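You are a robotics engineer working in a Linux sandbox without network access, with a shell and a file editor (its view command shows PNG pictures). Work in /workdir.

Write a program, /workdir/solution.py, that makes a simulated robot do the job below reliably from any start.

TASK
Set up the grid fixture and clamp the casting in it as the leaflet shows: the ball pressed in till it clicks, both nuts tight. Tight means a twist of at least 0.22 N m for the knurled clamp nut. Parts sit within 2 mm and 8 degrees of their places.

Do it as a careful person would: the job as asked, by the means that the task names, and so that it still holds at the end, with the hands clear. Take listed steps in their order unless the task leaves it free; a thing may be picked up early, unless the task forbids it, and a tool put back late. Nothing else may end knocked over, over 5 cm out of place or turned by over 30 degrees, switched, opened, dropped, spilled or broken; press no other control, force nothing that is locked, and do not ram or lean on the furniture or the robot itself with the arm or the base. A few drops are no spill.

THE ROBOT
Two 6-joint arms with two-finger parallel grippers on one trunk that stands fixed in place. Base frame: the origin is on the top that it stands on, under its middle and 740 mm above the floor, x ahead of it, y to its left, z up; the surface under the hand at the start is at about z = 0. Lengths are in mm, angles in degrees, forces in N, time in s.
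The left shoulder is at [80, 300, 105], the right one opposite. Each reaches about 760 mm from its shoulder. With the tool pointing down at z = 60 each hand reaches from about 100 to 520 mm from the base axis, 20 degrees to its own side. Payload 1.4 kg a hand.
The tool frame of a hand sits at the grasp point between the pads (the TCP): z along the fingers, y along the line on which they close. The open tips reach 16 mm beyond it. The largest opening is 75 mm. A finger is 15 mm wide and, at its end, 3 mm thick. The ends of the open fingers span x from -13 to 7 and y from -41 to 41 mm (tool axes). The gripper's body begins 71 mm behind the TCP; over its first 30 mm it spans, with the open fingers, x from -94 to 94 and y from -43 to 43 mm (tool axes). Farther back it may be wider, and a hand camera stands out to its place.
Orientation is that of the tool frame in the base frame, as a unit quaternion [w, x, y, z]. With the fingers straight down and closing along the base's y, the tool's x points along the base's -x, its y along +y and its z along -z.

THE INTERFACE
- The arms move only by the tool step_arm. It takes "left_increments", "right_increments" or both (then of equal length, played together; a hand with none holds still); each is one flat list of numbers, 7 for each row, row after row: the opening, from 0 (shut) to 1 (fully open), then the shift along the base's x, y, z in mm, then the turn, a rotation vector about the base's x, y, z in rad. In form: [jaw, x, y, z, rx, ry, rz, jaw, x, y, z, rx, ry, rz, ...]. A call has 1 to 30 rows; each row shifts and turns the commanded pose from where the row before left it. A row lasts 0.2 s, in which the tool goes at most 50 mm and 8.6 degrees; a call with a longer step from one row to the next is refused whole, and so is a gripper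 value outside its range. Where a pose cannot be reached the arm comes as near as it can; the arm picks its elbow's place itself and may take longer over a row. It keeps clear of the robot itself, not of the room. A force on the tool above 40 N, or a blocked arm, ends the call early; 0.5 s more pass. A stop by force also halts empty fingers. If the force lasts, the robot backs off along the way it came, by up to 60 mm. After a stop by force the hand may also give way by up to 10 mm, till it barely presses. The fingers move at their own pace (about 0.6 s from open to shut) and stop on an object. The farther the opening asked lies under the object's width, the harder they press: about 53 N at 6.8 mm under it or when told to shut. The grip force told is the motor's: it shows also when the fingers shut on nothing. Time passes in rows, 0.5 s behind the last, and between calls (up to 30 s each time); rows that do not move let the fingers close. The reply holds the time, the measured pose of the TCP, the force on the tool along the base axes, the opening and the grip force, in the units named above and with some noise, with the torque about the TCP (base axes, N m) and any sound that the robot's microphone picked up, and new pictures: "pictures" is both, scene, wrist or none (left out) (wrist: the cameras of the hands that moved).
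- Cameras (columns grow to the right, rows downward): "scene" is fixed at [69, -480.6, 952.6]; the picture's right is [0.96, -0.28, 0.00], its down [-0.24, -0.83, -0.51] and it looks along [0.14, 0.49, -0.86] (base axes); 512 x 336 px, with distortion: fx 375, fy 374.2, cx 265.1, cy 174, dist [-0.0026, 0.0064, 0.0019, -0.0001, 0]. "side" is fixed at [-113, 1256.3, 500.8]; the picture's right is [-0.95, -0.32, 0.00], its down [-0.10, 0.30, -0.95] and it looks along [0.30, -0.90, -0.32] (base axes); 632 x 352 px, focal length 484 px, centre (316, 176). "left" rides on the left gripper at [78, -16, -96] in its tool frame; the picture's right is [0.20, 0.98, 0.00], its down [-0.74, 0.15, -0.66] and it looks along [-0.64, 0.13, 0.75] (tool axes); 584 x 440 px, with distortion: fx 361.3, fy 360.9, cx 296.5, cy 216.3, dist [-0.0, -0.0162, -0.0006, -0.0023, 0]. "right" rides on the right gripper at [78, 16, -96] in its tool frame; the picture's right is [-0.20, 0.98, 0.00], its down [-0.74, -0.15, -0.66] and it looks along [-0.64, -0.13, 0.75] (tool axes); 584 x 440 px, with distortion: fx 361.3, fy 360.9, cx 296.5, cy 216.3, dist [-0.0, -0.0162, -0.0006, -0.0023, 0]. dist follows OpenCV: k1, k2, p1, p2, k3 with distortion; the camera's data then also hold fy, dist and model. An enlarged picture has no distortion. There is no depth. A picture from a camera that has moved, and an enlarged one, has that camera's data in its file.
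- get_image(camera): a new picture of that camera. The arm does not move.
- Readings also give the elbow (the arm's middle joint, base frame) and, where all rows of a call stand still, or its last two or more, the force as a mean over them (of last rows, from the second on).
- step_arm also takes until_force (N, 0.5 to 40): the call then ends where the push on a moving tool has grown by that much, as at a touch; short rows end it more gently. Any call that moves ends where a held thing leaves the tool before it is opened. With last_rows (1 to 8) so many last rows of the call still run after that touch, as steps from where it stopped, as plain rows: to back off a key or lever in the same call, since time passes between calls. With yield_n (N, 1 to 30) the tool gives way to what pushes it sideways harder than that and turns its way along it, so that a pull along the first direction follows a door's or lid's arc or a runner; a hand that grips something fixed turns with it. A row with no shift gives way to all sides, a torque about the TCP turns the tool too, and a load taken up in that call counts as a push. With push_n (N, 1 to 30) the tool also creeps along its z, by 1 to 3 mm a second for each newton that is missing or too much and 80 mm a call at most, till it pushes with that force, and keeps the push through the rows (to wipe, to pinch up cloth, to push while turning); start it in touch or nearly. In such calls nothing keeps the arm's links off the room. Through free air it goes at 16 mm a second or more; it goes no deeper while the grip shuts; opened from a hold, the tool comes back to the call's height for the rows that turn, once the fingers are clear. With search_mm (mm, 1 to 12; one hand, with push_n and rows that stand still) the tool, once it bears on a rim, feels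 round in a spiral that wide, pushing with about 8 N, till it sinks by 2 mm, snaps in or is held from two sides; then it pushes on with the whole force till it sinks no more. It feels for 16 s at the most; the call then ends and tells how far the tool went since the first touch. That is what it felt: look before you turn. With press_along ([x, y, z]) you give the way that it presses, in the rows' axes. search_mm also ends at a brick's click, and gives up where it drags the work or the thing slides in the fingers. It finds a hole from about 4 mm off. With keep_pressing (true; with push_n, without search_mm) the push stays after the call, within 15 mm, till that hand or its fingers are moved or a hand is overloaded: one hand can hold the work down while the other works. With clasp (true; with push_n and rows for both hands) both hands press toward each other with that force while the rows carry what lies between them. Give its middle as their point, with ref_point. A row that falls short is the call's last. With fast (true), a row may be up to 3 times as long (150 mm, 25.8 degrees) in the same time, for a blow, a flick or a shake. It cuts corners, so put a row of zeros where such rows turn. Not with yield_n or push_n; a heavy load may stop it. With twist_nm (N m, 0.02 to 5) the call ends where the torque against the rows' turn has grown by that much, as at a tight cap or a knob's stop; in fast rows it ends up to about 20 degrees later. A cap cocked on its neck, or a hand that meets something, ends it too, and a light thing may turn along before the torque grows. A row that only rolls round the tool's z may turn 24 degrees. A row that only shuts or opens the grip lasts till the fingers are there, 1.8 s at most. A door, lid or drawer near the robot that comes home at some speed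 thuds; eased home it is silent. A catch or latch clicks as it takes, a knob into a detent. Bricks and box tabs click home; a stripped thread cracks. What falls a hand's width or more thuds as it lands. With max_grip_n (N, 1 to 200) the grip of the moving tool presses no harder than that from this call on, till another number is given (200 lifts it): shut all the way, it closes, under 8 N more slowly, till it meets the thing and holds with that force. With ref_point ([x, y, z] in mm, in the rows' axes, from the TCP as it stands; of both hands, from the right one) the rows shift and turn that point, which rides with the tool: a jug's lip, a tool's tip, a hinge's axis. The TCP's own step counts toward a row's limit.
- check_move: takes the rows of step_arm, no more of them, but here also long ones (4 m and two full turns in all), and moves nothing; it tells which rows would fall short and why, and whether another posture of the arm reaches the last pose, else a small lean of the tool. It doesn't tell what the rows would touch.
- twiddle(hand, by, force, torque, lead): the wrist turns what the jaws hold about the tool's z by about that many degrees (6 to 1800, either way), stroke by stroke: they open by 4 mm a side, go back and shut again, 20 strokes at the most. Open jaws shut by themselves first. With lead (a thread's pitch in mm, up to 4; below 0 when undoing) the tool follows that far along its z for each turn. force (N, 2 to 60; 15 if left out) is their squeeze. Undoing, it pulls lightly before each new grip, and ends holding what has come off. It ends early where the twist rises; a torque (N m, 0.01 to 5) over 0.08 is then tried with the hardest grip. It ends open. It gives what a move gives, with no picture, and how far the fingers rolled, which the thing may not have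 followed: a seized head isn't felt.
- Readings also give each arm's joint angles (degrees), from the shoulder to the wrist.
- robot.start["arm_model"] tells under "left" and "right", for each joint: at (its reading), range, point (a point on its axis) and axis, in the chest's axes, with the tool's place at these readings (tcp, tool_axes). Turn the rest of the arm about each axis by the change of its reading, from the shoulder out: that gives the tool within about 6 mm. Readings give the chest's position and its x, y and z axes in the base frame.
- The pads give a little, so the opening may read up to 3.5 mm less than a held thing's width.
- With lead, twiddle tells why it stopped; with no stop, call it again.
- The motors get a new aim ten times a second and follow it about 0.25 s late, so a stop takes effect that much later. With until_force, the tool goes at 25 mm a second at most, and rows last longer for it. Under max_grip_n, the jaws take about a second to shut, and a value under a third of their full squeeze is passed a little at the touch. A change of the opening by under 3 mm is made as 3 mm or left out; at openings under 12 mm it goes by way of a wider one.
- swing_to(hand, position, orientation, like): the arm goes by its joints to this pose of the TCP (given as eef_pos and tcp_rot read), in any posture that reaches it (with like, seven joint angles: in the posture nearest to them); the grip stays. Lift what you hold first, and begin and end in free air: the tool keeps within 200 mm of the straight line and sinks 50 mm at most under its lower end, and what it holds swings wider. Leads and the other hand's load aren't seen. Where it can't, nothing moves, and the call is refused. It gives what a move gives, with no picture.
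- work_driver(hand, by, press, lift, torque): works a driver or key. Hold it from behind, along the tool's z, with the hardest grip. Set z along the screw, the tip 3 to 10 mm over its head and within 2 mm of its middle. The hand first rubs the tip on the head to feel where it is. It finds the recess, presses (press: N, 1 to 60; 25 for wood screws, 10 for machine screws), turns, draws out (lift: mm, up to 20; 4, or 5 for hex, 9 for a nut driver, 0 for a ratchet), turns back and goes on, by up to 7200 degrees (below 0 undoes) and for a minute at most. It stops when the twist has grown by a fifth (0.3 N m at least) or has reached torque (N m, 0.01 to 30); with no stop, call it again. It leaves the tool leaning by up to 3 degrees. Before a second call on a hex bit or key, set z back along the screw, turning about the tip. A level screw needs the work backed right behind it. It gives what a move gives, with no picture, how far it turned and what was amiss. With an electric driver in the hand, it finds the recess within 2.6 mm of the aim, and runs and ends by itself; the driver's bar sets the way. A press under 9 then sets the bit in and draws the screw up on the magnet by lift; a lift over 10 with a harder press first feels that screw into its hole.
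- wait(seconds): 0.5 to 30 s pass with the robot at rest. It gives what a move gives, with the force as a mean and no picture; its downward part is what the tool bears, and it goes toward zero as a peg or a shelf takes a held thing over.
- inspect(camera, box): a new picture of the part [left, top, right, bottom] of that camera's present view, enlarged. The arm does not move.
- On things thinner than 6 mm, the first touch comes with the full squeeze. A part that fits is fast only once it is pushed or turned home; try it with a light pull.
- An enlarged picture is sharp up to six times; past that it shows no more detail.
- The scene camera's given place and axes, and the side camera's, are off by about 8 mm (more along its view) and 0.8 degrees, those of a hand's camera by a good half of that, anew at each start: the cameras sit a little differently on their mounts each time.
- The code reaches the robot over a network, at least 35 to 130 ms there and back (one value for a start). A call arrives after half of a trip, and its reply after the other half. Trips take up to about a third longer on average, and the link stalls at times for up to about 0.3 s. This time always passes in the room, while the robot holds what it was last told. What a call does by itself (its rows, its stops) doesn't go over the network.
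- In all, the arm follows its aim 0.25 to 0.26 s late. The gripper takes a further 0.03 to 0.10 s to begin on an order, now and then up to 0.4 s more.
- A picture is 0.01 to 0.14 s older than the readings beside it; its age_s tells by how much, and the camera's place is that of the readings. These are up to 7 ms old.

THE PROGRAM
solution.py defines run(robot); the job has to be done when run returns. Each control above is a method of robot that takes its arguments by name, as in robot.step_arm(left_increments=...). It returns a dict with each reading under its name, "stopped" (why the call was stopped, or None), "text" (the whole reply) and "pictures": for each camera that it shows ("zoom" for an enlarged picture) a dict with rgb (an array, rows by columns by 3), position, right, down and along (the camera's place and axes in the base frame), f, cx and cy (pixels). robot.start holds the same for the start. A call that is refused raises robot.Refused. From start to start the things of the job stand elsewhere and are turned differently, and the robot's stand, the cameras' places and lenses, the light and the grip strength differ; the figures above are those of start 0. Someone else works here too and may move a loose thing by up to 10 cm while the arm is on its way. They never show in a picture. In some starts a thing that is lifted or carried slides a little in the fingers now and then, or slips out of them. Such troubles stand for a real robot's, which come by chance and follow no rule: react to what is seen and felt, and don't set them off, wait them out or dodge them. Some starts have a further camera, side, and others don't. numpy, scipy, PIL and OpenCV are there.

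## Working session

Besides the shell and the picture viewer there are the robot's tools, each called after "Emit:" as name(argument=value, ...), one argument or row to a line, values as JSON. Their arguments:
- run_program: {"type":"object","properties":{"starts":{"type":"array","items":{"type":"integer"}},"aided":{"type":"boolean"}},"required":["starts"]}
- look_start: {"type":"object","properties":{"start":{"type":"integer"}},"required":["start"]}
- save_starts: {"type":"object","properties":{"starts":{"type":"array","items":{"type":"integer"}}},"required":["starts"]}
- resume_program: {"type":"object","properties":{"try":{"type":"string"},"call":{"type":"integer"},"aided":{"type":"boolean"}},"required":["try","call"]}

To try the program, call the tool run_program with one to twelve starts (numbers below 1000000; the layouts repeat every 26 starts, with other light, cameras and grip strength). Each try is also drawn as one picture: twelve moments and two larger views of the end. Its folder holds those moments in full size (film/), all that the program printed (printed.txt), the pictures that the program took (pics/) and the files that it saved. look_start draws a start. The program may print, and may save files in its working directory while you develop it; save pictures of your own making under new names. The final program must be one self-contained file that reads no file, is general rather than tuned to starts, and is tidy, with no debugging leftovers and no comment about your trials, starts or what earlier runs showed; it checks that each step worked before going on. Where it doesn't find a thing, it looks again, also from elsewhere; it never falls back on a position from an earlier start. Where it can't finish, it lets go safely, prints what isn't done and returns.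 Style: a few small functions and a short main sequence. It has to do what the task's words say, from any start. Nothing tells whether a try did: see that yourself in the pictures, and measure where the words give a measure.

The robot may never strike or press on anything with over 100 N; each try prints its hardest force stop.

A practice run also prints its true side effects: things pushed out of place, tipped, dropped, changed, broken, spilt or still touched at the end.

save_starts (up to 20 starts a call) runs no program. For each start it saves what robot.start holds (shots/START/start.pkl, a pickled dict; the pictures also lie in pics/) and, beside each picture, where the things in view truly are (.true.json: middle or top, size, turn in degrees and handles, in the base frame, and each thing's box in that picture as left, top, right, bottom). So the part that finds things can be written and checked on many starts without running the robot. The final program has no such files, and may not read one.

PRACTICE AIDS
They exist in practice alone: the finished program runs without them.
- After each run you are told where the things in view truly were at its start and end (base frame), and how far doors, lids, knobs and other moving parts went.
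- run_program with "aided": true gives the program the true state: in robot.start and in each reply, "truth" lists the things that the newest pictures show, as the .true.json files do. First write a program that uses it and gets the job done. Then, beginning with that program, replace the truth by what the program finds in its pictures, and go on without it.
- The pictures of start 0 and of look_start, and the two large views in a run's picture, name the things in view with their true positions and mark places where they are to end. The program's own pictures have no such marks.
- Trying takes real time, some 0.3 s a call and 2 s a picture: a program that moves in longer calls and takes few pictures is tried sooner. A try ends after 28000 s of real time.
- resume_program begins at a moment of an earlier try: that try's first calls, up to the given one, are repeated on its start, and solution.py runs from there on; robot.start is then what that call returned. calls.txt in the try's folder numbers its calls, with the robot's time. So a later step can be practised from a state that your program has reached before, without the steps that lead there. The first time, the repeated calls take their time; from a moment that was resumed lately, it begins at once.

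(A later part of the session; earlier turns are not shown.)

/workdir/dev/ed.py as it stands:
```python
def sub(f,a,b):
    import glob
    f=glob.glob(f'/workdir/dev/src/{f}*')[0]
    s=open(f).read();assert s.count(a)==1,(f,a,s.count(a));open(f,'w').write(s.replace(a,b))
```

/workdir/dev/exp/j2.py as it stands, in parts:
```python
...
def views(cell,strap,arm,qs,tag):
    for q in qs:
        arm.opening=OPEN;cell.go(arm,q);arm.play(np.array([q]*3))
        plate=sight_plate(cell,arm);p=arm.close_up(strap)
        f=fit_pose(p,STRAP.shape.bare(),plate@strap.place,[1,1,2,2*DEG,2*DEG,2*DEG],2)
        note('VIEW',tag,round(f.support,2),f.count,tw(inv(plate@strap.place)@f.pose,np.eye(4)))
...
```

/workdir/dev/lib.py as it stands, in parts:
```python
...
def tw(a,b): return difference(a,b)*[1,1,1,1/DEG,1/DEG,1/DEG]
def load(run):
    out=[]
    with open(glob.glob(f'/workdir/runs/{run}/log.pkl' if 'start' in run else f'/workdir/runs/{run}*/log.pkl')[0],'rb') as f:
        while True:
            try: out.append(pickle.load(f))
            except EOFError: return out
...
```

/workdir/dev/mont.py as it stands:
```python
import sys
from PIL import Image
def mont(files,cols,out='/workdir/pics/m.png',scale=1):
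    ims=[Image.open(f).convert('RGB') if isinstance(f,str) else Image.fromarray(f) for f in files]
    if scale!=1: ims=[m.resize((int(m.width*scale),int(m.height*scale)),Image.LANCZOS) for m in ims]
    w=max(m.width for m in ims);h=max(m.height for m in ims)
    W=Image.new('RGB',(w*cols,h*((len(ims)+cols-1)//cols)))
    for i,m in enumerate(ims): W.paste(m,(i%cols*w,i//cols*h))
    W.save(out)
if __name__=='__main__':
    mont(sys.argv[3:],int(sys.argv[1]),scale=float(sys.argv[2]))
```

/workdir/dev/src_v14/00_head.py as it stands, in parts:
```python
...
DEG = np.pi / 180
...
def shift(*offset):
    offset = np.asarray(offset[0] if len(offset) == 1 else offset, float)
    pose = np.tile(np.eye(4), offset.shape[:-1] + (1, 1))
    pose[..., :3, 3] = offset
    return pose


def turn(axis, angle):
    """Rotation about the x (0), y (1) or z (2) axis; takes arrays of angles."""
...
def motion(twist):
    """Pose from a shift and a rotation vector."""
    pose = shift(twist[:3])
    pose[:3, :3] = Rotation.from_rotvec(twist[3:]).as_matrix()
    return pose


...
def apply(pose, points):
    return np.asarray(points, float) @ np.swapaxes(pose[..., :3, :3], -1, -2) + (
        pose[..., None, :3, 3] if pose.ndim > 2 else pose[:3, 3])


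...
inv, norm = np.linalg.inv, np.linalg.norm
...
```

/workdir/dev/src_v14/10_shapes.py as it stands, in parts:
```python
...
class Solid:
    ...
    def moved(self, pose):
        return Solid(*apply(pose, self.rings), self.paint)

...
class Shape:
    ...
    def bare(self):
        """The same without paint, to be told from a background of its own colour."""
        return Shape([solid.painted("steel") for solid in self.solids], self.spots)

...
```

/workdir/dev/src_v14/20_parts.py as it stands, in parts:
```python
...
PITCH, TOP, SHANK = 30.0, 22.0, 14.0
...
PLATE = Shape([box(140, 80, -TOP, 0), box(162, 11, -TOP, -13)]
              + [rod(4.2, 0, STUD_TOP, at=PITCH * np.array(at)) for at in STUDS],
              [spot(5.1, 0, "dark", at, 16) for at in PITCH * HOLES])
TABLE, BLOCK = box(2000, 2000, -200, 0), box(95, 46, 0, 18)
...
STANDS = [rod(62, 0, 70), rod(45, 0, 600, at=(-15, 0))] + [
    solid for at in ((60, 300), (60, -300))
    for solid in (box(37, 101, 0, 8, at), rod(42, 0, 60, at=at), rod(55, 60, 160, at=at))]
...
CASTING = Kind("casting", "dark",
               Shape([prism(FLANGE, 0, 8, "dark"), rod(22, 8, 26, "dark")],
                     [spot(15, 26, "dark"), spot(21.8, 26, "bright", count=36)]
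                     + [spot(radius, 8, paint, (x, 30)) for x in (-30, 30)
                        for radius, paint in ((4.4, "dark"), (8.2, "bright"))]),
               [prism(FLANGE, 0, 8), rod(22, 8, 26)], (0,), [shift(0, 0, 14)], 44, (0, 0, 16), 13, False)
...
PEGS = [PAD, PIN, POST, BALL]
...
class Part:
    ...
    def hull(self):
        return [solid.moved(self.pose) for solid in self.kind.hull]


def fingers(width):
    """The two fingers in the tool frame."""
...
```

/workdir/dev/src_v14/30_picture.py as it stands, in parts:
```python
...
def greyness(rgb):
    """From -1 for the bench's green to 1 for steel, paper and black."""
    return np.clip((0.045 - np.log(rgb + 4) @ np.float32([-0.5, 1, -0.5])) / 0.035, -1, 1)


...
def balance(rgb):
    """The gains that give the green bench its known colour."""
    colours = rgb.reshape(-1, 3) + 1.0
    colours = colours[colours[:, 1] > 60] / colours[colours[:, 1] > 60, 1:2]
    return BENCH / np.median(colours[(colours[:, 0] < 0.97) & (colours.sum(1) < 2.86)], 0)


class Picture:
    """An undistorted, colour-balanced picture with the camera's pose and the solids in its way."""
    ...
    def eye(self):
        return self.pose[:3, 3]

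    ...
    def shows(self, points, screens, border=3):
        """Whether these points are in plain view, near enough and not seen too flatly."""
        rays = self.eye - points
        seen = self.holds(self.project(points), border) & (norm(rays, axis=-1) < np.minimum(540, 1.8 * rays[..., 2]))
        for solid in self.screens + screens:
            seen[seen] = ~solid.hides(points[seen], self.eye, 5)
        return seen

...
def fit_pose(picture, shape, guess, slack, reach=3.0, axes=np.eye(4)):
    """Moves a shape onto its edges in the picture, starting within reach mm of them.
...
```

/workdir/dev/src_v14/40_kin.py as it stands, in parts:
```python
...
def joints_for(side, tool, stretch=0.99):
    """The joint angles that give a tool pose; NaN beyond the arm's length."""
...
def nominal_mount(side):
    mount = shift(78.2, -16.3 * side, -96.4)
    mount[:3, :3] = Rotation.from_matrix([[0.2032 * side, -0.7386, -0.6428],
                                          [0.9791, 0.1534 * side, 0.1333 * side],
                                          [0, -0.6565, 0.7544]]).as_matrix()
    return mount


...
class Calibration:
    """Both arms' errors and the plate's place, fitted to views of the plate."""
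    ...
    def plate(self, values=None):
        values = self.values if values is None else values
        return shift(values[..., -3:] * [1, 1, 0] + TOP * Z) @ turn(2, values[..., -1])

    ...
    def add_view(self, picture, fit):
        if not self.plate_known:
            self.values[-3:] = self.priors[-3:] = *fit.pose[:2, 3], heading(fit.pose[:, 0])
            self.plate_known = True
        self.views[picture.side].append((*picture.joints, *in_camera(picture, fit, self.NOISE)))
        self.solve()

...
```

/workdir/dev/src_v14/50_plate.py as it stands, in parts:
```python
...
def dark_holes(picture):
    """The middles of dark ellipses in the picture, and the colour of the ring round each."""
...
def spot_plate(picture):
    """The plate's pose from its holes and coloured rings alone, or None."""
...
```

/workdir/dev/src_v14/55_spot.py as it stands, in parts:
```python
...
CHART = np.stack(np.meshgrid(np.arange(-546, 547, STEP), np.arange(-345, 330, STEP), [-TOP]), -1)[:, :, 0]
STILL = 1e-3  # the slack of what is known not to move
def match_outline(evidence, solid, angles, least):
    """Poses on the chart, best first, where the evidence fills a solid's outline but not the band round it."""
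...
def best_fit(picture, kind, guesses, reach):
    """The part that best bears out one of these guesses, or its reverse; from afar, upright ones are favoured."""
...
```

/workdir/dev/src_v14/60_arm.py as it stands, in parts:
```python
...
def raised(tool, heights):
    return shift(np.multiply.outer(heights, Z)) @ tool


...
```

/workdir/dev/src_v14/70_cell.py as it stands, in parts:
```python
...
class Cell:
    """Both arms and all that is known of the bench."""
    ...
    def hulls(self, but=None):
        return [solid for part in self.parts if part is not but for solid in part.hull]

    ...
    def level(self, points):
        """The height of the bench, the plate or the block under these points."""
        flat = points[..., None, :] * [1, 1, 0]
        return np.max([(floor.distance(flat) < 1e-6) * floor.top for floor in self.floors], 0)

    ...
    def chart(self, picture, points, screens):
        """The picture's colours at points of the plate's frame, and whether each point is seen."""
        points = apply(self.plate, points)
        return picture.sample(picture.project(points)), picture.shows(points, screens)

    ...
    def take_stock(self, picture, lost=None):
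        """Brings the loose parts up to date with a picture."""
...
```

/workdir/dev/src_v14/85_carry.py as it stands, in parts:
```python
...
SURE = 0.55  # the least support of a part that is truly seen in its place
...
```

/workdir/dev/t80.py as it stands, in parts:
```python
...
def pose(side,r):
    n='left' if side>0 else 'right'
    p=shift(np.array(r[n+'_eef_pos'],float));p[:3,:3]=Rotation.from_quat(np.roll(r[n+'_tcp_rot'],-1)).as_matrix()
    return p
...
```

View /workdir/pics/m.png

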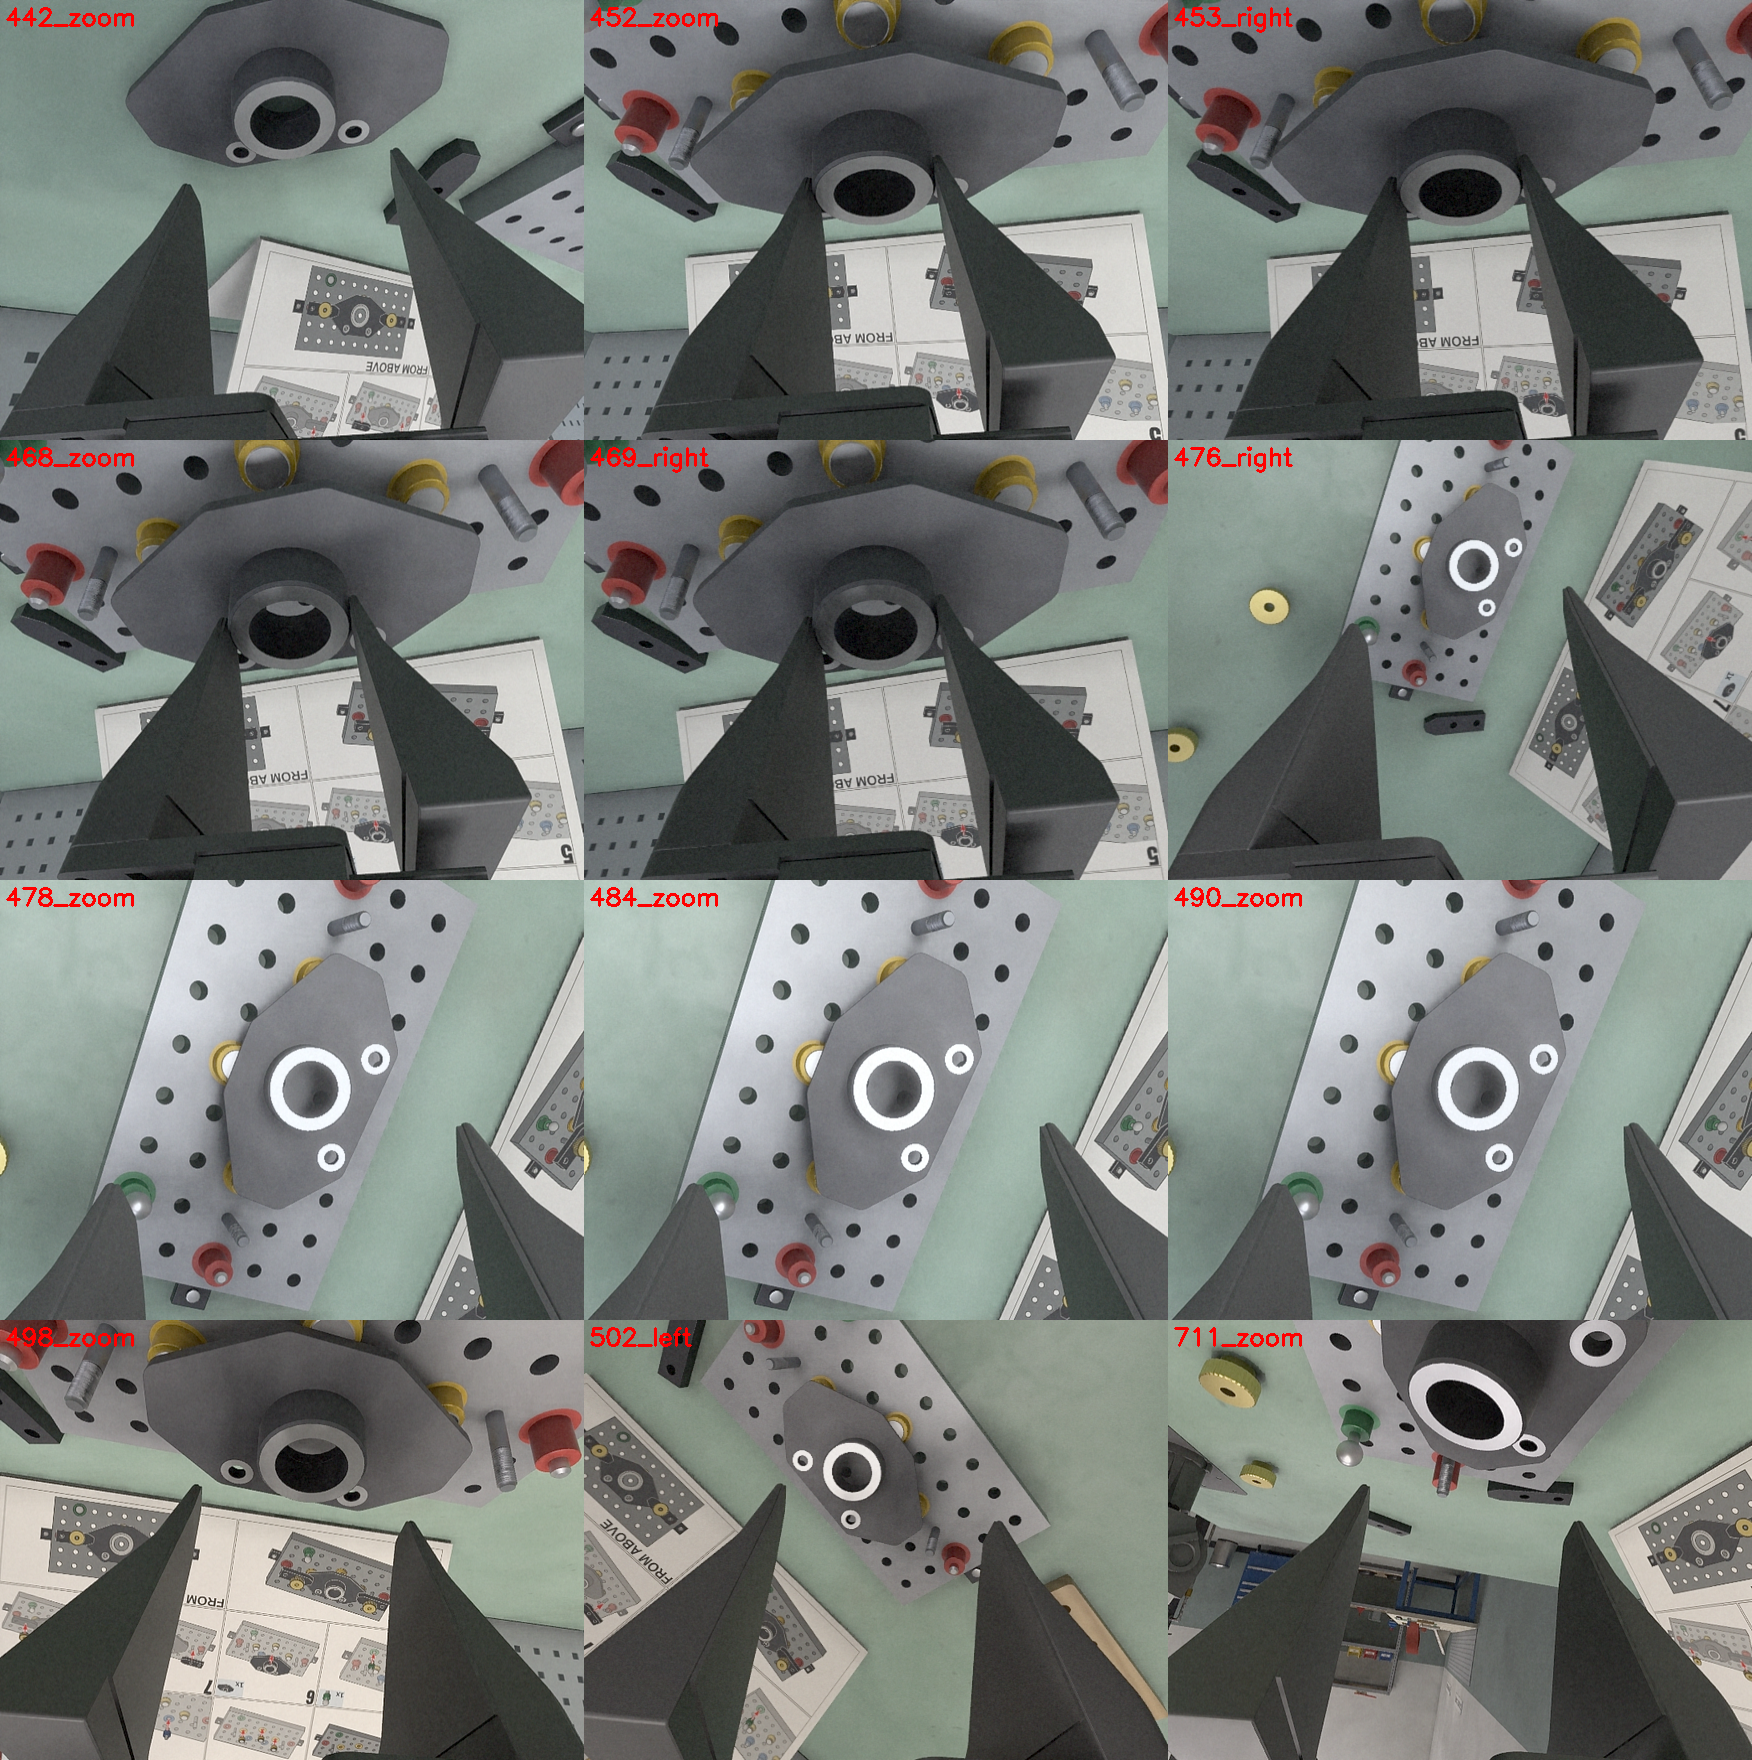

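```bash
cd /workdir/dev && cat ../runs/058_start137/pics/476_right.json; echo; cat ../runs/058_start137/pics/498_zoom.json; echo; sed -n '/def picture(self/,/^$/p' src/60_arm.py; tail -12 src/50_plate.py; ls; ls exp; nproc
```

```text
{"position": [234.5, -39.0, 378.6], "right": [0.8879, 0.3371, 0.3132], "down": [0.2426, -0.9213, 0.304], "along": [0.391, -0.194, -0.8998], "f": 361.3, "cx": 296.5, "cy": 216.3, "fy": 360.9, "dist": [-0.0, -0.0162, -0.0006, -0.0023, 0], "model": "radial", "age_s": 0.038}
{"position": [231.7, -43.8, 166.3], "right": [-0.1448, 0.9876, -0.0606], "down": [0.4128, 0.1159, 0.9035], "along": [0.8993, 0.1058, -0.4244], "f": 354.3, "cx": 294.5, "cy": 217.1, "age_s": 0.035}
    def picture(self, data):
        picture = Picture(data, self.gains)
        picture.side, picture.joints, picture.width = self.side, (self.joints, self.lead), self.read("grip_width")
        return self.calibration.place(picture)

        for step, seed, quarter in itertools.product(steps[:2], RINGS[rings[i]], (1, 1j, -1, -1j)):
            cells = (places - places[i]) / step * quarter + complex(*seed)
            good, holes = grow_grid(flat, rings, np.c_[cells.real, cells.imag], seed)
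            if good.sum() > max(best, 13) and (rings[good] != "").sum() >= 4:
                best, match = good.sum(), (PITCH * np.c_[holes[good], np.zeros(good.sum())], pixels[good])
    if match is None:
        return None
    _, rotation, position = cv2.solvePnP(*match, picture.lens, None, flags=cv2.SOLVEPNP_IPPE)
    pose = picture.pose @ motion(np.r_[position.ravel(), rotation.ravel()])
    return pose if pose[2, 2] > 0.95 else None


base0.py
base1.py
build.py
c17_1.pkl
c17_11.pkl
c17_12.pkl
c17_13.pkl
c17_14.pkl
c17_16.pkl
c17_17.pkl
c17_5.pkl
c17_7.pkl
c17_8.pkl
cal0.pkl
cal_all.pkl
coll.py
coll1.log
coll2.log
cu_025_start1.pkl
cu_025_start10.pkl
cu_025_start11.pkl
cu_025_start2.pkl
cu_025_start4.pkl
cu_025_start5.pkl
cu_025_start6.pkl
cu_025_start7.pkl
cu_025_start9.pkl
cu_030_start11.pkl
cu_030_start12.pkl
cu_030_start3.pkl
cu_031_start17.pkl
cu_031_start28.pkl
cu_031_start36.pkl
cu_031_start40.pkl
cu_032_start16.pkl
cu_032_start41.pkl
d17.py
det_1.pkl
det_11.pkl
det_12.pkl
det_13.pkl
det_14.pkl
det_16.pkl
det_17.pkl
det_5.pkl
det_7.pkl
det_8.pkl
e1_.py
e2_.py
ed.py
exp
fake.py
final_v14.py
fit0.py
fit1.py
fit2.py
g_031_start16.pkl
g_031_start17.pkl
g_032_start17.pkl
g_033_start64.pkl
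grab.py
grab2.py
grab3.py
grab4.py
h_033_start44.pkl
h_033_start64.pkl
ideal.py
k.py
k_036_start52.pkl
k_036_start60.pkl
k_040_start22.pkl
k_040_start25.pkl
k_049_start51.pkl
kin0.py
kin1.py
kk_036_start52.pkl
kk_036_start60.pkl
kk_040_start22.pkl
kk_040_start25.pkl
kk_049_start51.pkl
lib.py
m10.pkl
mkstate.py
mont.py
mp.py
o1.txt
o2.txt
o_before.txt
off.py
pnp0.py
pv.py
rec.py
s_039_start70.pkl
selfbad.pkl
selfc.pkl
selfgood.pkl
sm.py
src
src_v1
src_v10
src_v11
src_v12
src_v13
src_v14
src_v2
src_v3
src_v4
src_v5
src_v6
src_v7
src_v8
src_v9
t1.py
t10.py
t11.py
t12.py
t13.py
t14.py
t15.py
t16.py
t17.py
t18.py
t19.py
t2.py
t20.py
t21.py
t22.py
t23.py
t24.py
t25.py
t26.py
t27.py
t28.py
t29.py
t3.py
t30.py
t31.py
t32.py
t33.py
t34.py
t35.py
t36.py
t37.py
t38.py
t39.py
t4.py
t40.py
t41.py
t42.py
t43.py
t44.py
t45.py
t46.py
t47.py
t48.py
t49.py
t5.py
t50.py
t51.py
t52.py
t53.py
t54.py
t55.py
t56.py
t57.py
t58.py
t59.py
t6.py
t60.py
t61.py
t62.py
t63.py
t64.py
t65.py
t66.py
t67.py
t7.py
t70.py
t71.py
t72.py
t73.py
t74.py
t75.py
t76.py
t77.py
t78.py
t8.py
t80.py
t81.py
t82.py
t83.py
t84.py
t85.py
t86.py
t87.py
t88.py
t89.py
t9.py
t90.py
t91.py
v.png
w_1.pkl
w_11.pkl
w_12.pkl
w_13.pkl
w_14.pkl
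w_16.pkl
w_17.pkl
w_5.pkl
w_7.pkl
w_8.pkl
adm.py
at.py
c1.py
e1.py
e2.py
e3.py
e4.py
e5.py
e6.py
h1.py
h2.py
i1.py
j1.py
j2.py
o1.py
pre.py
r1.py
r4.py
r7.py
s2.py
state.py
survey.py
touch.py
2
```

```bash
cd /workdir/dev && cat > p137.py <<'E'
from lib import *
import json
D='/workdir/runs/058_start137/pics/'
PL=shift(350,-35,22)@turn(2,-90*DEG)
def raw(n):
    d=json.load(open(D+n+'.json'));d['rgb']=cv2.imread(D+n+'.png')[...,::-1].copy();return d
G={s:balance(raw('000_'+s)['rgb']) for s in('left','right')}
def pic(n,side=None,corr=None):
    d=raw(n);side=side or n.split('_')[1];p=Picture(d,G[side])
    p.pose[:3,:3]=np.array([d['right'],d['down'],d['along']]).T;p.pose[:3,3]=d['position']
    p.pose[:3,:3]=Rotation.from_matrix(p.pose[:3,:3]).as_matrix()
    p.side=1 if side=='left' else -1
    tool=p.pose@inv(nominal_mount(p.side))
    if corr is None:
        g=spot_plate(p)
        if g is None: return None
        f=fit_pose(p,PLATE,g,[5]*3+[2*DEG]*3,1.5);corr=PL@inv(f.pose)
    p.pose=corr@p.pose;p.corr=corr
    p.screens=[s.moved(corr@tool) for s in fingers(75)] if 'zoom' not in n else []
    return p
E
cat > t100.py <<'E'
from p137 import *
import time
names=[f[:-4] for f in sorted(os.listdir(D),key=lambda f:int(f.split('_')[0])) if f.endswith('png') and 476<=int(f.split('_')[0])<=740 and 'zoom' not in f]
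place=PL@CASTING.places[0];ims=[]
for n in names:
    p=pic(n)
    if p is None: continue
    sh=CASTING.shape.bare()
    old=max([fit_pose(p,sh,g,[1,1,2,DEG,DEG,2*DEG]) for g in raised(place,[0,5,13])],key=lambda f:f.support)
    bf=best_fit(p,CASTING,[place],7)
    out=[]
    for s in (CASTING.shape,sh):
        f=fit_pose(p,s,raised(place,7),[6,6,4,.15,.15,.15],10);out.append((round(f.support,2),tw(inv(place)@f.pose,np.eye(4)).round(1)))
    print(n,'old',round(old.support,2),'bf',round(bf.support,2),*out)
E
time python3 t100.py
```

```text
real	0m2.643s
user	0m2.532s
sys	0m0.160s
```

```bash
cd /workdir/dev && cat > t101.py <<'E'
from p137 import *
print(G)
for n in ['476_right','502_left','506_left','401_right','441_right','184_right','188_right']:
    d=raw(n);p=Picture(d,G[n.split('_')[1]]);print(n,d['rgb'].shape,d['rgb'].mean((0,1)))
    p.pose[:3,:3]=np.array([d['right'],d['down'],d['along']]).T;p.pose[:3,3]=d['position']
    px,r=dark_holes(p);print(len(px),list(r[r!='']),spot_plate(p) is not None)
E
python3 t101.py
```

```text
{'left': array([0.99, 1.  , 1.05]), 'right': array([1.05, 1.  , 0.97])}
476_right (440, 584, 3) [84.87 92.66 88.6 ]
37 [np.str_('yellow')] False
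502_left (440, 584, 3) [86.72 89.05 80.37]
50 [] False
506_left (440, 584, 3) [ 99.31 101.97  92.18]
52 [np.str_('yellow')] False
401_right (440, 584, 3) [78.71 88.52 84.27]
5 [] False
441_right (440, 584, 3) [63.75 70.97 68.19]
36 [np.str_('yellow')] False
184_right (440, 584, 3) [61.22 65.66 60.11]
168 [] False
188_right (440, 584, 3) [63.6  70.47 64.8 ]
134 [] False
```

```bash
cd /workdir/dev && cat > p137.py <<'E'
from lib import *
import json
D='/workdir/runs/058_start137/pics/'
def raw(n):
    d=json.load(open(D+n+'.json'));d['rgb']=cv2.imread(D+n+'.png')[...,::-1].copy();return d
G={s:balance(raw('000_'+s)['rgb']) for s in('left','right')}
NAMES=[f[:-4] for f in sorted(os.listdir(D),key=lambda f:int(f.split('_')[0])) if f.endswith('png')]
CAL=Calibration()
def pic(n,side=None,width=75):
    d=raw(n);side=side or n.split('_')[1];p=Picture(d,G[side])
    cam=shift(d['position']);cam[:3,:3]=Rotation.from_matrix(np.array([d['right'],d['down'],d['along']]).T).as_matrix()
    p.side=1 if side=='left' else -1
    q=joints_for(p.side,cam@inv(nominal_mount(p.side)),1.0);p.joints=(q,np.zeros(6));p.width=width
    return CAL.place(p)
if os.path.exists('cal137.pkl'):
    CAL.__dict__=pickle.load(open('cal137.pkl','rb'))
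else:
    for n in NAMES:
        if 0<int(n.split('_')[0])<190 and 'zoom' not in n:
            p=pic(n);g=spot_plate(p)
            if g is not None:
                f=fit_pose(p,PLATE,g,[5]*3+[2*DEG]*3,1.5)
                if f.support>.6: CAL.add_view(p,f)
    pickle.dump(CAL.__dict__,open('cal137.pkl','wb'))
PL=CAL.plate()
E
cat > t100.py <<'E'
from p137 import *
print(PL[:3,3],{k:len(v) for k,v in CAL.views.items()})
place=PL@CASTING.places[0];ims=[]
L=[(n,None) for n in NAMES if 476<=int(n.split('_')[0])<=740 and 'zoom' not in n]+[('478_zoom','right'),('498_zoom','left'),('711_zoom','left')]
for n,s in L:
    p=pic(n,s)
    if not p.shows(place[None,:3,3]+10*Z,STANDS,30)[0]: continue
    sh=CASTING.shape.bare()
    old=max([fit_pose(p,sh,g,[1,1,2,DEG,DEG,2*DEG]) for g in raised(place,[0,5,13])],key=lambda f:f.support)
    bf=best_fit(p,CASTING,[place],7)
    b4=best_fit(p,CASTING,[shift(x, y, 0) @ place for x, y in itertools.product((0, -6, 6), repeat=2)],4)
    out=[]
    for s in (CASTING.shape,sh):
        f=fit_pose(p,s,raised(place,7),[6,6,4,.15,.15,.15],10);out.append((round(f.support,2),tw(inv(place)@f.pose,np.eye(4)).round(1)))
    print(n,'old',round(old.support,2),'bf',round(bf.support,2),round(b4.support,2),*[f'{a:.2f} {b}' for a,b in out])
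E
time python3 t100.py
```

```text
[349.88 -38.61  22.  ] {1: 7, -1: 7}
476_right old 0.57 bf 0.39 0.64 0.64 [-2.3  8.4  8.2 11.5  0.1 -2.5] 0.92 [-2.3  8.6  7.6 11.7  0.1 -2.5]
477_right old 0.57 bf 0.51 0.64 0.65 [-2.3  8.3  8.3 11.5  0.1 -2.5] 0.92 [-2.4  8.6  7.7 11.7  0.1 -2.5]
482_right old 0.57 bf 0.39 0.64 0.64 [-2.4  8.3  8.4 11.5  0.2 -2.6] 0.93 [-2.4  8.5  7.9 11.6  0.2 -2.6]
483_right old 0.58 bf 0.38 0.63 0.64 [-2.4  8.3  8.5 11.5  0.2 -2.6] 0.93 [-2.5  8.5  8.  11.6  0.3 -2.6]
488_right old 0.58 bf 0.51 0.64 0.64 [-2.4  8.2  8.4 11.4  0.2 -2.6] 0.93 [-2.4  8.5  7.8 11.6  0.2 -2.6]
489_right old 0.58 bf 0.44 0.64 0.64 [-2.4  8.3  8.3 11.5  0.2 -2.5] 0.93 [-2.4  8.5  7.8 11.6  0.3 -2.6]
497_left old 0.22 bf 0.27 0.26 0.62 [-2.9  9.5  8.4 11.1  0.1 -2.6] 0.68 [-2.9  8.5  9.  10.9  0.1 -2.6]
502_left old 0.5 bf 0.39 0.67 0.67 [-3.2  8.5  8.5 11.2 -0.  -2.3] 0.73 [-2.   7.6  7.8  8.5 -3.  -0.9]
506_left old 0.52 bf 0.39 0.66 0.67 [-3.2  8.5  8.5 11.2 -0.  -2.3] 0.74 [-2.1  7.8  7.5  9.  -2.6 -1.1]
510_left old 0.49 bf 0.4 0.66 0.67 [-3.1  8.6  8.2 11.2  0.  -2.3] 0.74 [-2.1  7.8  7.5  9.  -2.5 -1.1]
514_left old 0.48 bf 0.35 0.42 0.68 [-1.3  6.   8.4 10.8 -0.2 -2.6] 0.89 [-1.5  7.2  7.1 11.1 -0.2 -2.6]
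518_left old 0.49 bf 0.41 0.46 0.44 [-3.4  6.   7.   6.2  0.7  3.4] 0.64 [-2.9  6.3  5.9  6.2  0.2  3.6]
595_right old 0.43 bf 0.75 0.75 0.75 [-2.3  7.4  9.1 11.9 -0.9 -2.3] 0.92 [-2.7  7.7  8.  12.4 -0.8 -2.4]
599_right old 0.37 bf 0.73 0.73 0.73 [-2.5  7.5  8.4 12.4 -0.7 -2.2] 0.89 [-2.5  7.5  8.2 12.6 -0.8 -2.2]
603_right old 0.38 bf 0.72 0.72 0.73 [-2.5  7.5  8.3 12.3 -0.7 -2.2] 0.89 [-2.6  7.6  8.1 12.6 -0.8 -2.3]
710_left old 0.2 bf 0.28 0.49 0.65 [-1.3  8.3  8.7 11.6  0.5 -2.1] 0.80 [-0.4  8.3  8.  11.8  0.3 -1.6]
717_right old 0.51 bf 0.39 0.67 0.68 [-3.2  7.5  8.3 11.7 -0.4 -2.5] 0.91 [-3.5  7.7  7.4 11.9 -0.4 -2.5]
721_right old 0.44 bf 0.39 0.66 0.67 [-3.2  7.6  8.2 11.7 -0.4 -2.5] 0.91 [-3.5  7.8  7.5 11.9 -0.4 -2.5]
725_right old 0.5 bf 0.38 0.66 0.67 [-3.1  7.7  8.4 11.8 -0.4 -2.5] 0.90 [-3.3  7.9  7.7 12.  -0.5 -2.6]
730_right old 0.37 bf 0.72 0.72 0.73 [-2.8  7.8  9.1 13.1 -1.5 -2.1] 0.90 [-3.   7.8  8.7 13.1 -1.4 -2.2]
734_right old 0.56 bf 0.43 0.67 0.67 [-2.9  7.3  7.3 11.4  0.9 -2.3] 0.91 [-2.9  7.6  6.5 11.7  0.8 -2.3]
740_left old 0.56 bf 0.44 0.63 0.64 [-1.6  7.4  7.3 10.3 -1.2 -2.3] 0.87 [-1.6  8.2  5.9 10.3 -1.7 -2.2]
478_zoom old 0.44 bf 0.33 0.49 0.66 [-2.4  8.4  8.3 11.5  0.3 -2.5] 0.92 [-2.4  8.2  8.6 11.4  0.3 -2.5]
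498_zoom old 0.24 bf 0.15 0.26 0.61 [-3.   9.4  8.5 11.2  0.1 -2.6] 0.69 [-2.9  8.6  9.  10.9  0.  -2.6]
711_zoom old 0.2 bf 0.28 0.47 0.66 [-1.2  8.3  8.6 11.6  0.5 -2.1] 0.66 [ 0.5  8.3  7.5 11.7 -0.4  0.2]
real	0m18.741s
user	0m18.727s
sys	0m0.103s
```

```bash
cd /workdir/dev && cat > t102.py <<'E'
from p137 import *
place=PL@CASTING.places[0];ims=[]
cell=Cell.__new__(Cell);cell.calibration=CAL;cell.floors=[TABLE,PLATE.solids[0].moved(PL)];cell.parts=[]
for k in PEGS:
    for pl in k.places: cell.parts.append(Part(k,PL@pl,1,pl,True))
screens=STANDS+cell.floors[1:]+cell.hulls()
for n in ['476_right','502_left','514_left','518_left','595_right','717_right','730_right','740_left']:
    p=pic(n)
    levels=cell.level(apply(PL,CHART));colours,seen=cell.chart(p,CHART+np.multiply.outer(levels+10,Z),screens)
    value=colours.max(2);on=(levels>0)&seen
    row=[];sc=[]
    for cap in (255,np.percentile(value[on],90),np.percentile(value[on],75)):
        lightest=cv2.dilate(np.minimum(value,cap)*on,np.ones((31,31)))
        dark=np.where(levels>0,np.clip(6-10*value/(lightest+1),-1,1),greyness(colours))
        for least in np.arange(1.2,0,-.05):
            m=[q for q in match_outline(seen*dark,CASTING.hull[0],DEG*np.arange(0,180,10),least) if norm(q[:2,3])<40]
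            if m: break
        sc.append((round(cap),round(least,2),m[0][:2,3] if m else None))
        row.append(np.uint8(127+127*(seen*dark))[75:155,122:242])
    print(n,sc,np.median(value[110:120,170:195]),np.median(value[on]))
    ims.append(np.hstack([np.uint8(value*seen)[75:155,122:242]]+row))
cv2.imwrite('/workdir/pics/m.png',cv2.resize(np.vstack(ims),None,fx=2,fy=2,interpolation=0))
E
time python3 t102.py
```

```text
476_right [(255, np.float64(0.6), array([ 24., -12.])), (161, np.float64(0.7), array([27., -3.])), (124, np.float64(0.65), array([24., 15.]))] 75.87251 105.81845
502_left [(255, np.float64(0.05), None), (132, np.float64(0.75), array([-27.,   3.])), (108, np.float64(0.8), array([-33.,  12.]))] 58.884388 98.52808
514_left [(255, np.float64(0.05), None), (119, np.float64(0.65), array([-21.,   9.])), (110, np.float64(0.6), array([3., 0.]))] 70.16646 93.32662
518_left [(255, np.float64(0.6), array([  6., -12.])), (163, np.float64(0.6), array([3., 3.])), (142, np.float64(0.45), array([3., 3.]))] 79.582214 111.37462
595_right [(255, np.float64(0.7), array([6., 3.])), (166, np.float64(0.8), array([3., 3.])), (156, np.float64(0.8), array([0., 6.]))] 62.305477 139.10553
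717_right [(255, np.float64(0.7), array([27., 27.])), (177, np.float64(0.8), array([-21.,  12.])), (155, np.float64(0.75), array([-21.,  12.]))] 77.49154 123.80281
730_right [(255, np.float64(0.75), array([ 6., 18.])), (167, np.float64(0.75), array([0., 6.])), (161, np.float64(0.75), array([0., 6.]))] 65.50345 152.09634
740_left [(255, np.float64(0.05), None), (129, np.float64(0.7), array([24.,  0.])), (121, np.float64(0.7), array([24.,  0.]))] 52.751415 95.09851
real	0m24.852s
user	0m25.758s
sys	0m0.148s
```

View /workdir/pics/m.png

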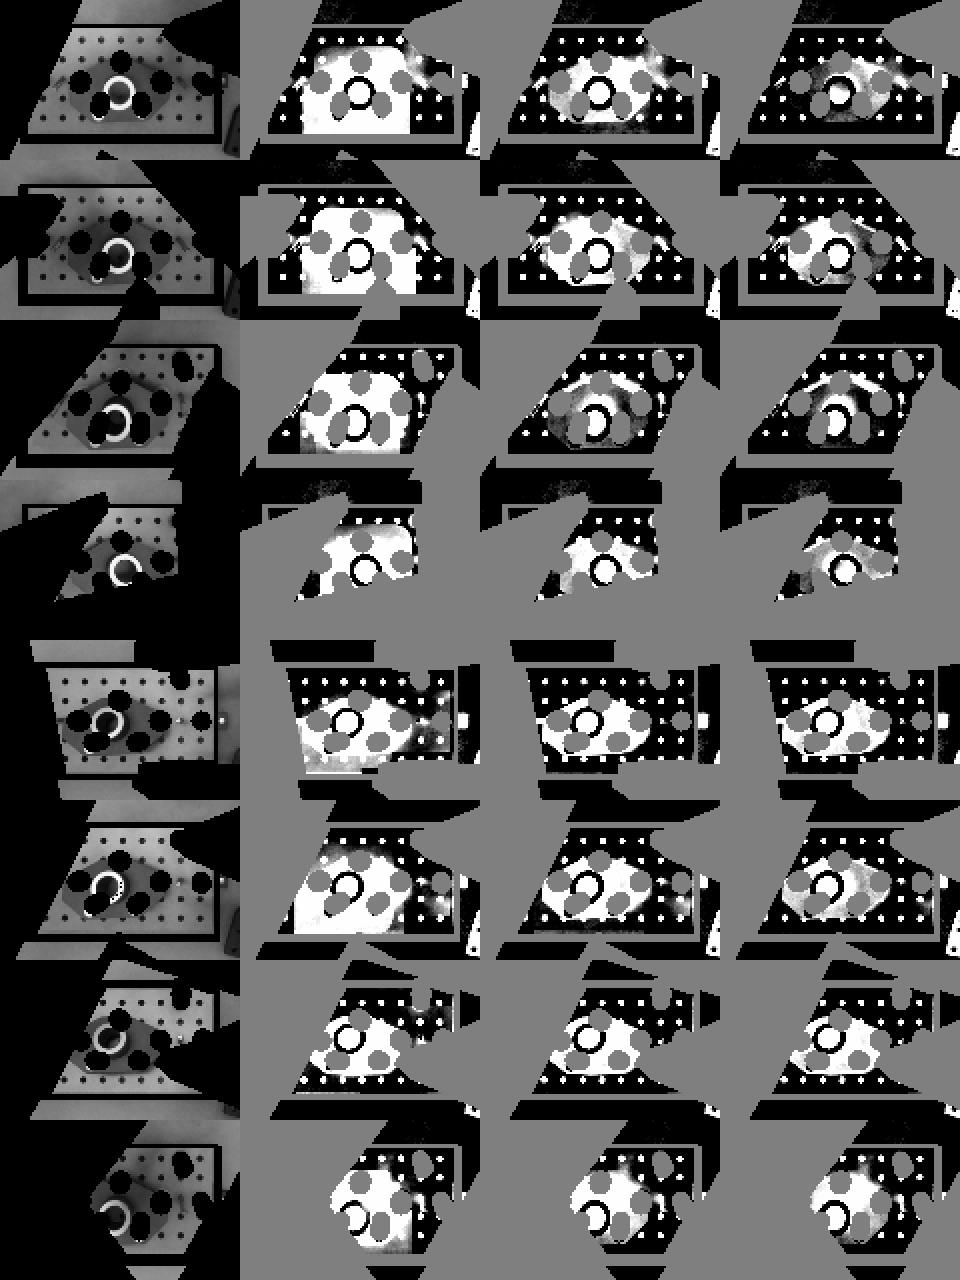

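```bash
cd /workdir/dev && diff -r src src_v14 && cat > e15.py <<'E'
from ed import sub
sub('70','''        lightest = cv2.dilate(value * ((levels > 0) & seen), np.ones((31, 31)))
''','''        floor = value * ((levels > 0) & seen)
        floor = np.minimum(floor, np.percentile(floor[floor > 0], 90)) if floor.any() else floor  # less the glints
        lightest = cv2.dilate(floor, np.ones((31, 31)))
''')
sub('70','''        screens += [solid for part in self.parts if part.seated for solid in part.hull]
''','''        if lost is not CASTING:  # which would cover the pegs, rather than they it
            screens += [solid for part in self.parts if part.seated for solid in part.hull]
''')
sub('55','''        else:
            slack = [4, 0.1, 0.1, 0.3] if guess[2, 3] > TOP + 3 else [0.7, STILL, STILL, 0.3]
''','''        elif guess[2, 3] > TOP + 3:  # it may be perched askew
            slack, reach = [4, 0.15, 0.15, 0.3], max(reach, kind.width / 4)
        else:
            slack = [0.7, STILL, STILL, 0.3]
''')
sub('85','''    if fit.support < SURE and part.kind.round:
        perched = fit_pose(picture, shape, raised(place, 5), [4, 4, 4, 0.2, 0.2, STILL], 8)
''','''    if fit.support < SURE:
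        perched = fit_pose(picture, shape, raised(place, 5), [4, 4, 4, 0.2, 0.2, 5 * slack[5]], 8)
''')
E
python3 e15.py; cat > t103.py <<'E'
from p137 import *
import time
place=PL@CASTING.places[0];ims=[]
cell=Cell.__new__(Cell);cell.calibration=CAL;cell.floors=[TABLE,PLATE.solids[0].moved(PL)];cell.furniture=[]
class A:
    def parked(s): return []
cell.arms=[A(),A()]
for n in NAMES:
    if not 476<=int(n.split('_')[0])<=760 or 'zoom' in n: continue
    p=pic(n)
    if not p.shows(place[None,:3,3]+10*Z,STANDS,30)[0]: continue
    cell.parts=[Part(k,PL@pl,1,pl,True) for k in PEGS for pl in k.places];cell.glimpses=[]
    t=time.time();cell.take_stock(p,CASTING)
    print(n,round(time.time()-t,1),[(q.kind.name,round(q.support,2),tw(inv(place)@q.pose,np.eye(4)).round(0)) for q in cell.parts+cell.glimpses if not q.seated and cell.level(q.body)==TOP])
for n,s in [('478_zoom','right'),('498_zoom','left'),('711_zoom','left')]:
    p=pic(n,s)
    b=best_fit(p,CASTING,[shift(x, y, 0) @ place for x, y in itertools.product((0, -6, 6), repeat=2)],4)
    f=fit_pose(p,CASTING.shape.bare(),raised(place,5),[4,4,4,.2,.2,10*DEG],8)
    print(n,round(b.support,2),tw(inv(place)@b.pose,np.eye(4)).round(1),round(f.support,2),tw(inv(place)@f.pose,np.eye(4)).round(1))
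E
time python3 t103.py
```

```text
476_right 7.8 [('casting', np.float64(0.12), array([ 32., -11.,  12.,  -4.,  -1.,   6.])), ('strap clamp', np.float64(0.15), array([-43.,  -6., -14.,  -0.,  -0., 156.]))]
477_right 7.2 [('rest pad', np.float64(0.19), array([-56., -10.,  -0.,   0.,  -0.,  91.])), ('casting', np.float64(0.12), array([ 32., -11.,  11.,  -5.,  -2.,   4.])), ('strap clamp', np.float64(0.12), array([-43.,  -6., -14.,  -0.,  -0., 157.]))]
482_right 6.8 [('casting', np.float64(0.13), array([ 32., -12.,  11.,  -5.,  -1.,   5.])), ('strap clamp', np.float64(0.13), array([-43.,  -6., -14.,  -0.,  -0., 156.]))]
483_right 6.7 [('casting', np.float64(0.14), array([ 32., -11.,  11.,  -5.,  -2.,   4.])), ('strap clamp', np.float64(0.14), array([-43.,  -6., -14.,  -0.,   0., 156.]))]
488_right 7.7 [('casting', np.float64(0.15), array([ 32., -12.,  11.,  -5.,  -1.,   4.])), ('strap clamp', np.float64(0.14), array([-43.,  -6., -14.,  -0.,   0., 157.]))]
489_right 7.1 [('casting', np.float64(0.13), array([33., -7.,  0., -0., -2.,  5.])), ('strap clamp', np.float64(0.14), array([-43.,  -6., -14.,  -0.,   0., 156.]))]
497_left 1.0 [('casting', np.float64(0.12), array([ 6., -5., 15., -0.,  1., 14.]))]
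502_left 6.5 [('casting', np.float64(0.11), array([-31.,  -3.,  -1.,   4., -15., -18.]))]
506_left 6.5 [('rest pad', np.float64(0.24), array([-55., -11.,  -0.,   0.,  -0.,  91.])), ('rest pad', np.float64(0.25), array([ 55., -11.,  -0.,   0.,  -0.,  91.])), ('casting', np.float64(0.11), array([-31.,  -8.,  10.,  -1., -15., -21.])), ('strap clamp', np.float64(0.16), array([-23., -19., -14.,  -0.,  -0.,   6.]))]
510_left 6.8 [('rest pad', np.float64(0.18), array([-57., -13.,  -0.,  -0.,  -0.,  91.])), ('casting', np.float64(0.14), array([-35.,   6.,   0., -12.,  -5., 146.])), ('strap clamp', np.float64(0.16), array([ -31.,  -22.,  -14.,   -0.,    0., -170.]))]
514_left 3.9 [('rest pad', np.float64(0.35), array([-59., -26.,  -3., -85.,  60.,  81.])), ('clamp nut', np.float64(0.11), array([-54.,  -5.,  -6.,  37.,  46., -72.])), ('casting', np.float64(0.33), array([-2.,  2.,  1., -5., -2., -8.]))]
518_left 1.6 [('casting', np.float64(0.48), array([-7.,  5., 12.,  8.,  6.,  3.]))]
595_right 2.1 [('casting', np.float64(0.76), array([-3.,  8.,  9., 12., -1., -2.])), ('strap clamp', np.float64(0.27), array([ 38., -10., -14.,   0.,   0.,  25.]))]
599_right 1.9 [('casting', np.float64(0.73), array([-3.,  7.,  8., 12., -1., -2.]))]
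603_right 2.0 [('casting', np.float64(0.72), array([-3.,  7.,  8., 12., -1., -2.])), ('strap clamp', np.float64(0.13), array([ 39.,  -8., -14.,   0.,  -0.,  37.]))]
710_left 0.4 [('casting', np.float64(0.08), array([ 18.,  36.,  -4.,   2.,   2., -81.]))]
717_right 5.6 [('casting', np.float64(0.66), array([-3.,  7.,  9., 11., -1., -2.])), ('strap clamp', np.float64(0.2), array([  34.,  -13.,  -14.,   -0.,    0., -153.]))]
721_right 5.5 [('casting', np.float64(0.67), array([-3.,  7.,  9., 11., -1., -2.])), ('strap clamp', np.float64(0.18), array([  34.,  -13.,  -14.,   -0.,    0., -154.]))]
725_right 5.0 [('casting', np.float64(0.67), array([-3.,  7.,  9., 12., -0., -2.])), ('strap clamp', np.float64(0.18), array([  31.,  -14.,  -14.,    0.,    0., -155.])), ('strap clamp', np.float64(0.17), array([128.,  28., -14.,  -0.,   0., 118.]))]
730_right 5.7 [('casting', np.float64(0.73), array([-3.,  8.,  9., 13., -2., -2.])), ('strap clamp', np.float64(0.2), array([  32.,  -15.,  -14.,    0.,   -0., -156.]))]
734_right 3.9 [('casting', np.float64(0.2), array([-13.,   6.,  12.,   6.,   7.,   1.])), ('strap clamp', np.float64(0.15), array([-42.,  -7., -14.,  -0.,  -0., 154.]))]
740_left 4.0 [('clamp nut', np.float64(0.16), array([ 73., -25.,  -6., -62.,  31., 114.])), ('casting', np.float64(0.09), array([ 26., -12.,  12.,  10.,  13.,  15.]))]
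478_zoom 0.65 [-2.4  8.6  7.9 11.7  0.3 -2.5] 0.64 [-0.2  6.   8.3  6.4 -5.  -0.1]
498_zoom 0.61 [-3.   9.5  8.4 11.2  0.1 -2.6] 0.36 [-2.5  4.9  6.8  3.2  0.4 -1. ]
711_zoom 0.65 [-0.6  8.4  8.2 11.7  0.4 -1.8] 0.38 [ 4.3  6.4  3.8  8.8 -0.9  5.5]
real	1m48.798s
user	1m49.451s
sys	0m0.321s
```

```bash
cd /workdir/dev && cat > t104.py <<'E'
from p137 import *
import time
place=PL@CASTING.places[0]
true=place@motion(np.r_[-2.5,8,8,11.5*DEG,0,-2.4*DEG])
for n in sys.argv[1:]:
    p=pic(n);t=time.time();k=0
    for sh,nm in ((CASTING.shape,'paint'),(CASTING.shape.bare(),'bare')):
      for reach,sl in ((11,6),(16,12)):
        print(n,nm,reach)
        for dy in range(-18,19,9):
            row=''
            for dx in range(-27,28,9):
                g=place@shift(-2.5+dx,8+dy,7)
                f=fit_pose(p,sh,g,[sl,sl,4,.15,.15,.3],reach);k+=1
                row+=' %s%2.0f'%('*' if norm(tw(f.pose,true)[:3])<4 else ' ',f.support*100)
            print(row)
    print((time.time()-t)/k)
E
(python3 t104.py 476_right > o1.txt & python3 t104.py 502_left > o2.txt; wait); paste o1.txt o2.txt
```

```text
476_right paint 11	502_left paint 11
  10   7  15  26  17   8  14	  12  10  11  24   9   8  10
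   9  14 *40 *64 *50  14  10	  10  15  39 *67 *40  10   9
   9  17 *39 *64 *64  17  11	  13  16  39 *67 *44  16  13
  16   9  12  23  12  10  15	  15  12  14  25  13  10  16
  10  13  13  11  11  14  16	  12  12  15  18  14  15  14
476_right paint 16	502_left paint 16
   9   8  26 *52  29   8  13	   9  11  29 *39  26   8  10
  10  27 *64 *64 *64  32  10	  11  27 *53 *67 *67  12  11
   9  18 *64 *64 *64  17  10	  11  16 *67 *67 *67  16  13
  11  13  14 *64  15  12  15	  14  11  14 *67  14  11  16
  10  14  13  20  18  16  16	  15  12  16  19  15  15  15
476_right bare 11	502_left bare 11
  14  11  19  43  18  14  18	  14  13  15  17  19  11  17
  16  15 *64 *92 *75  15  16	  17  15 *59 *72  52  15  15
  13  19 *73 *92 *92  18  21	  16  18 *56 *94 *94  19  19
  23  18  17 *92  15  13  21	  19  13  15 *94  15  13  23
  17  13  17  12  17  14  21	  18  24  19  18  19  23  12
476_right bare 16	502_left bare 16
  14  11  55 *66  58  13  18	  13  14  40  51  38  12  15
  16  46 *92 *92 *92  42  15	  15  21 *81 *94 *71  17  24
  12  47 *92 *92 *92  16  17	  15  17 *94 *94 *94  19  19
  21  13 *59 *92 *92  17  21	  19  16 *94 *94 *94  13  22
  17  19  17  24  20  22  20	  18  24  24  24  18  23  20
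0.024502951758248466	0.025607686383383614
```

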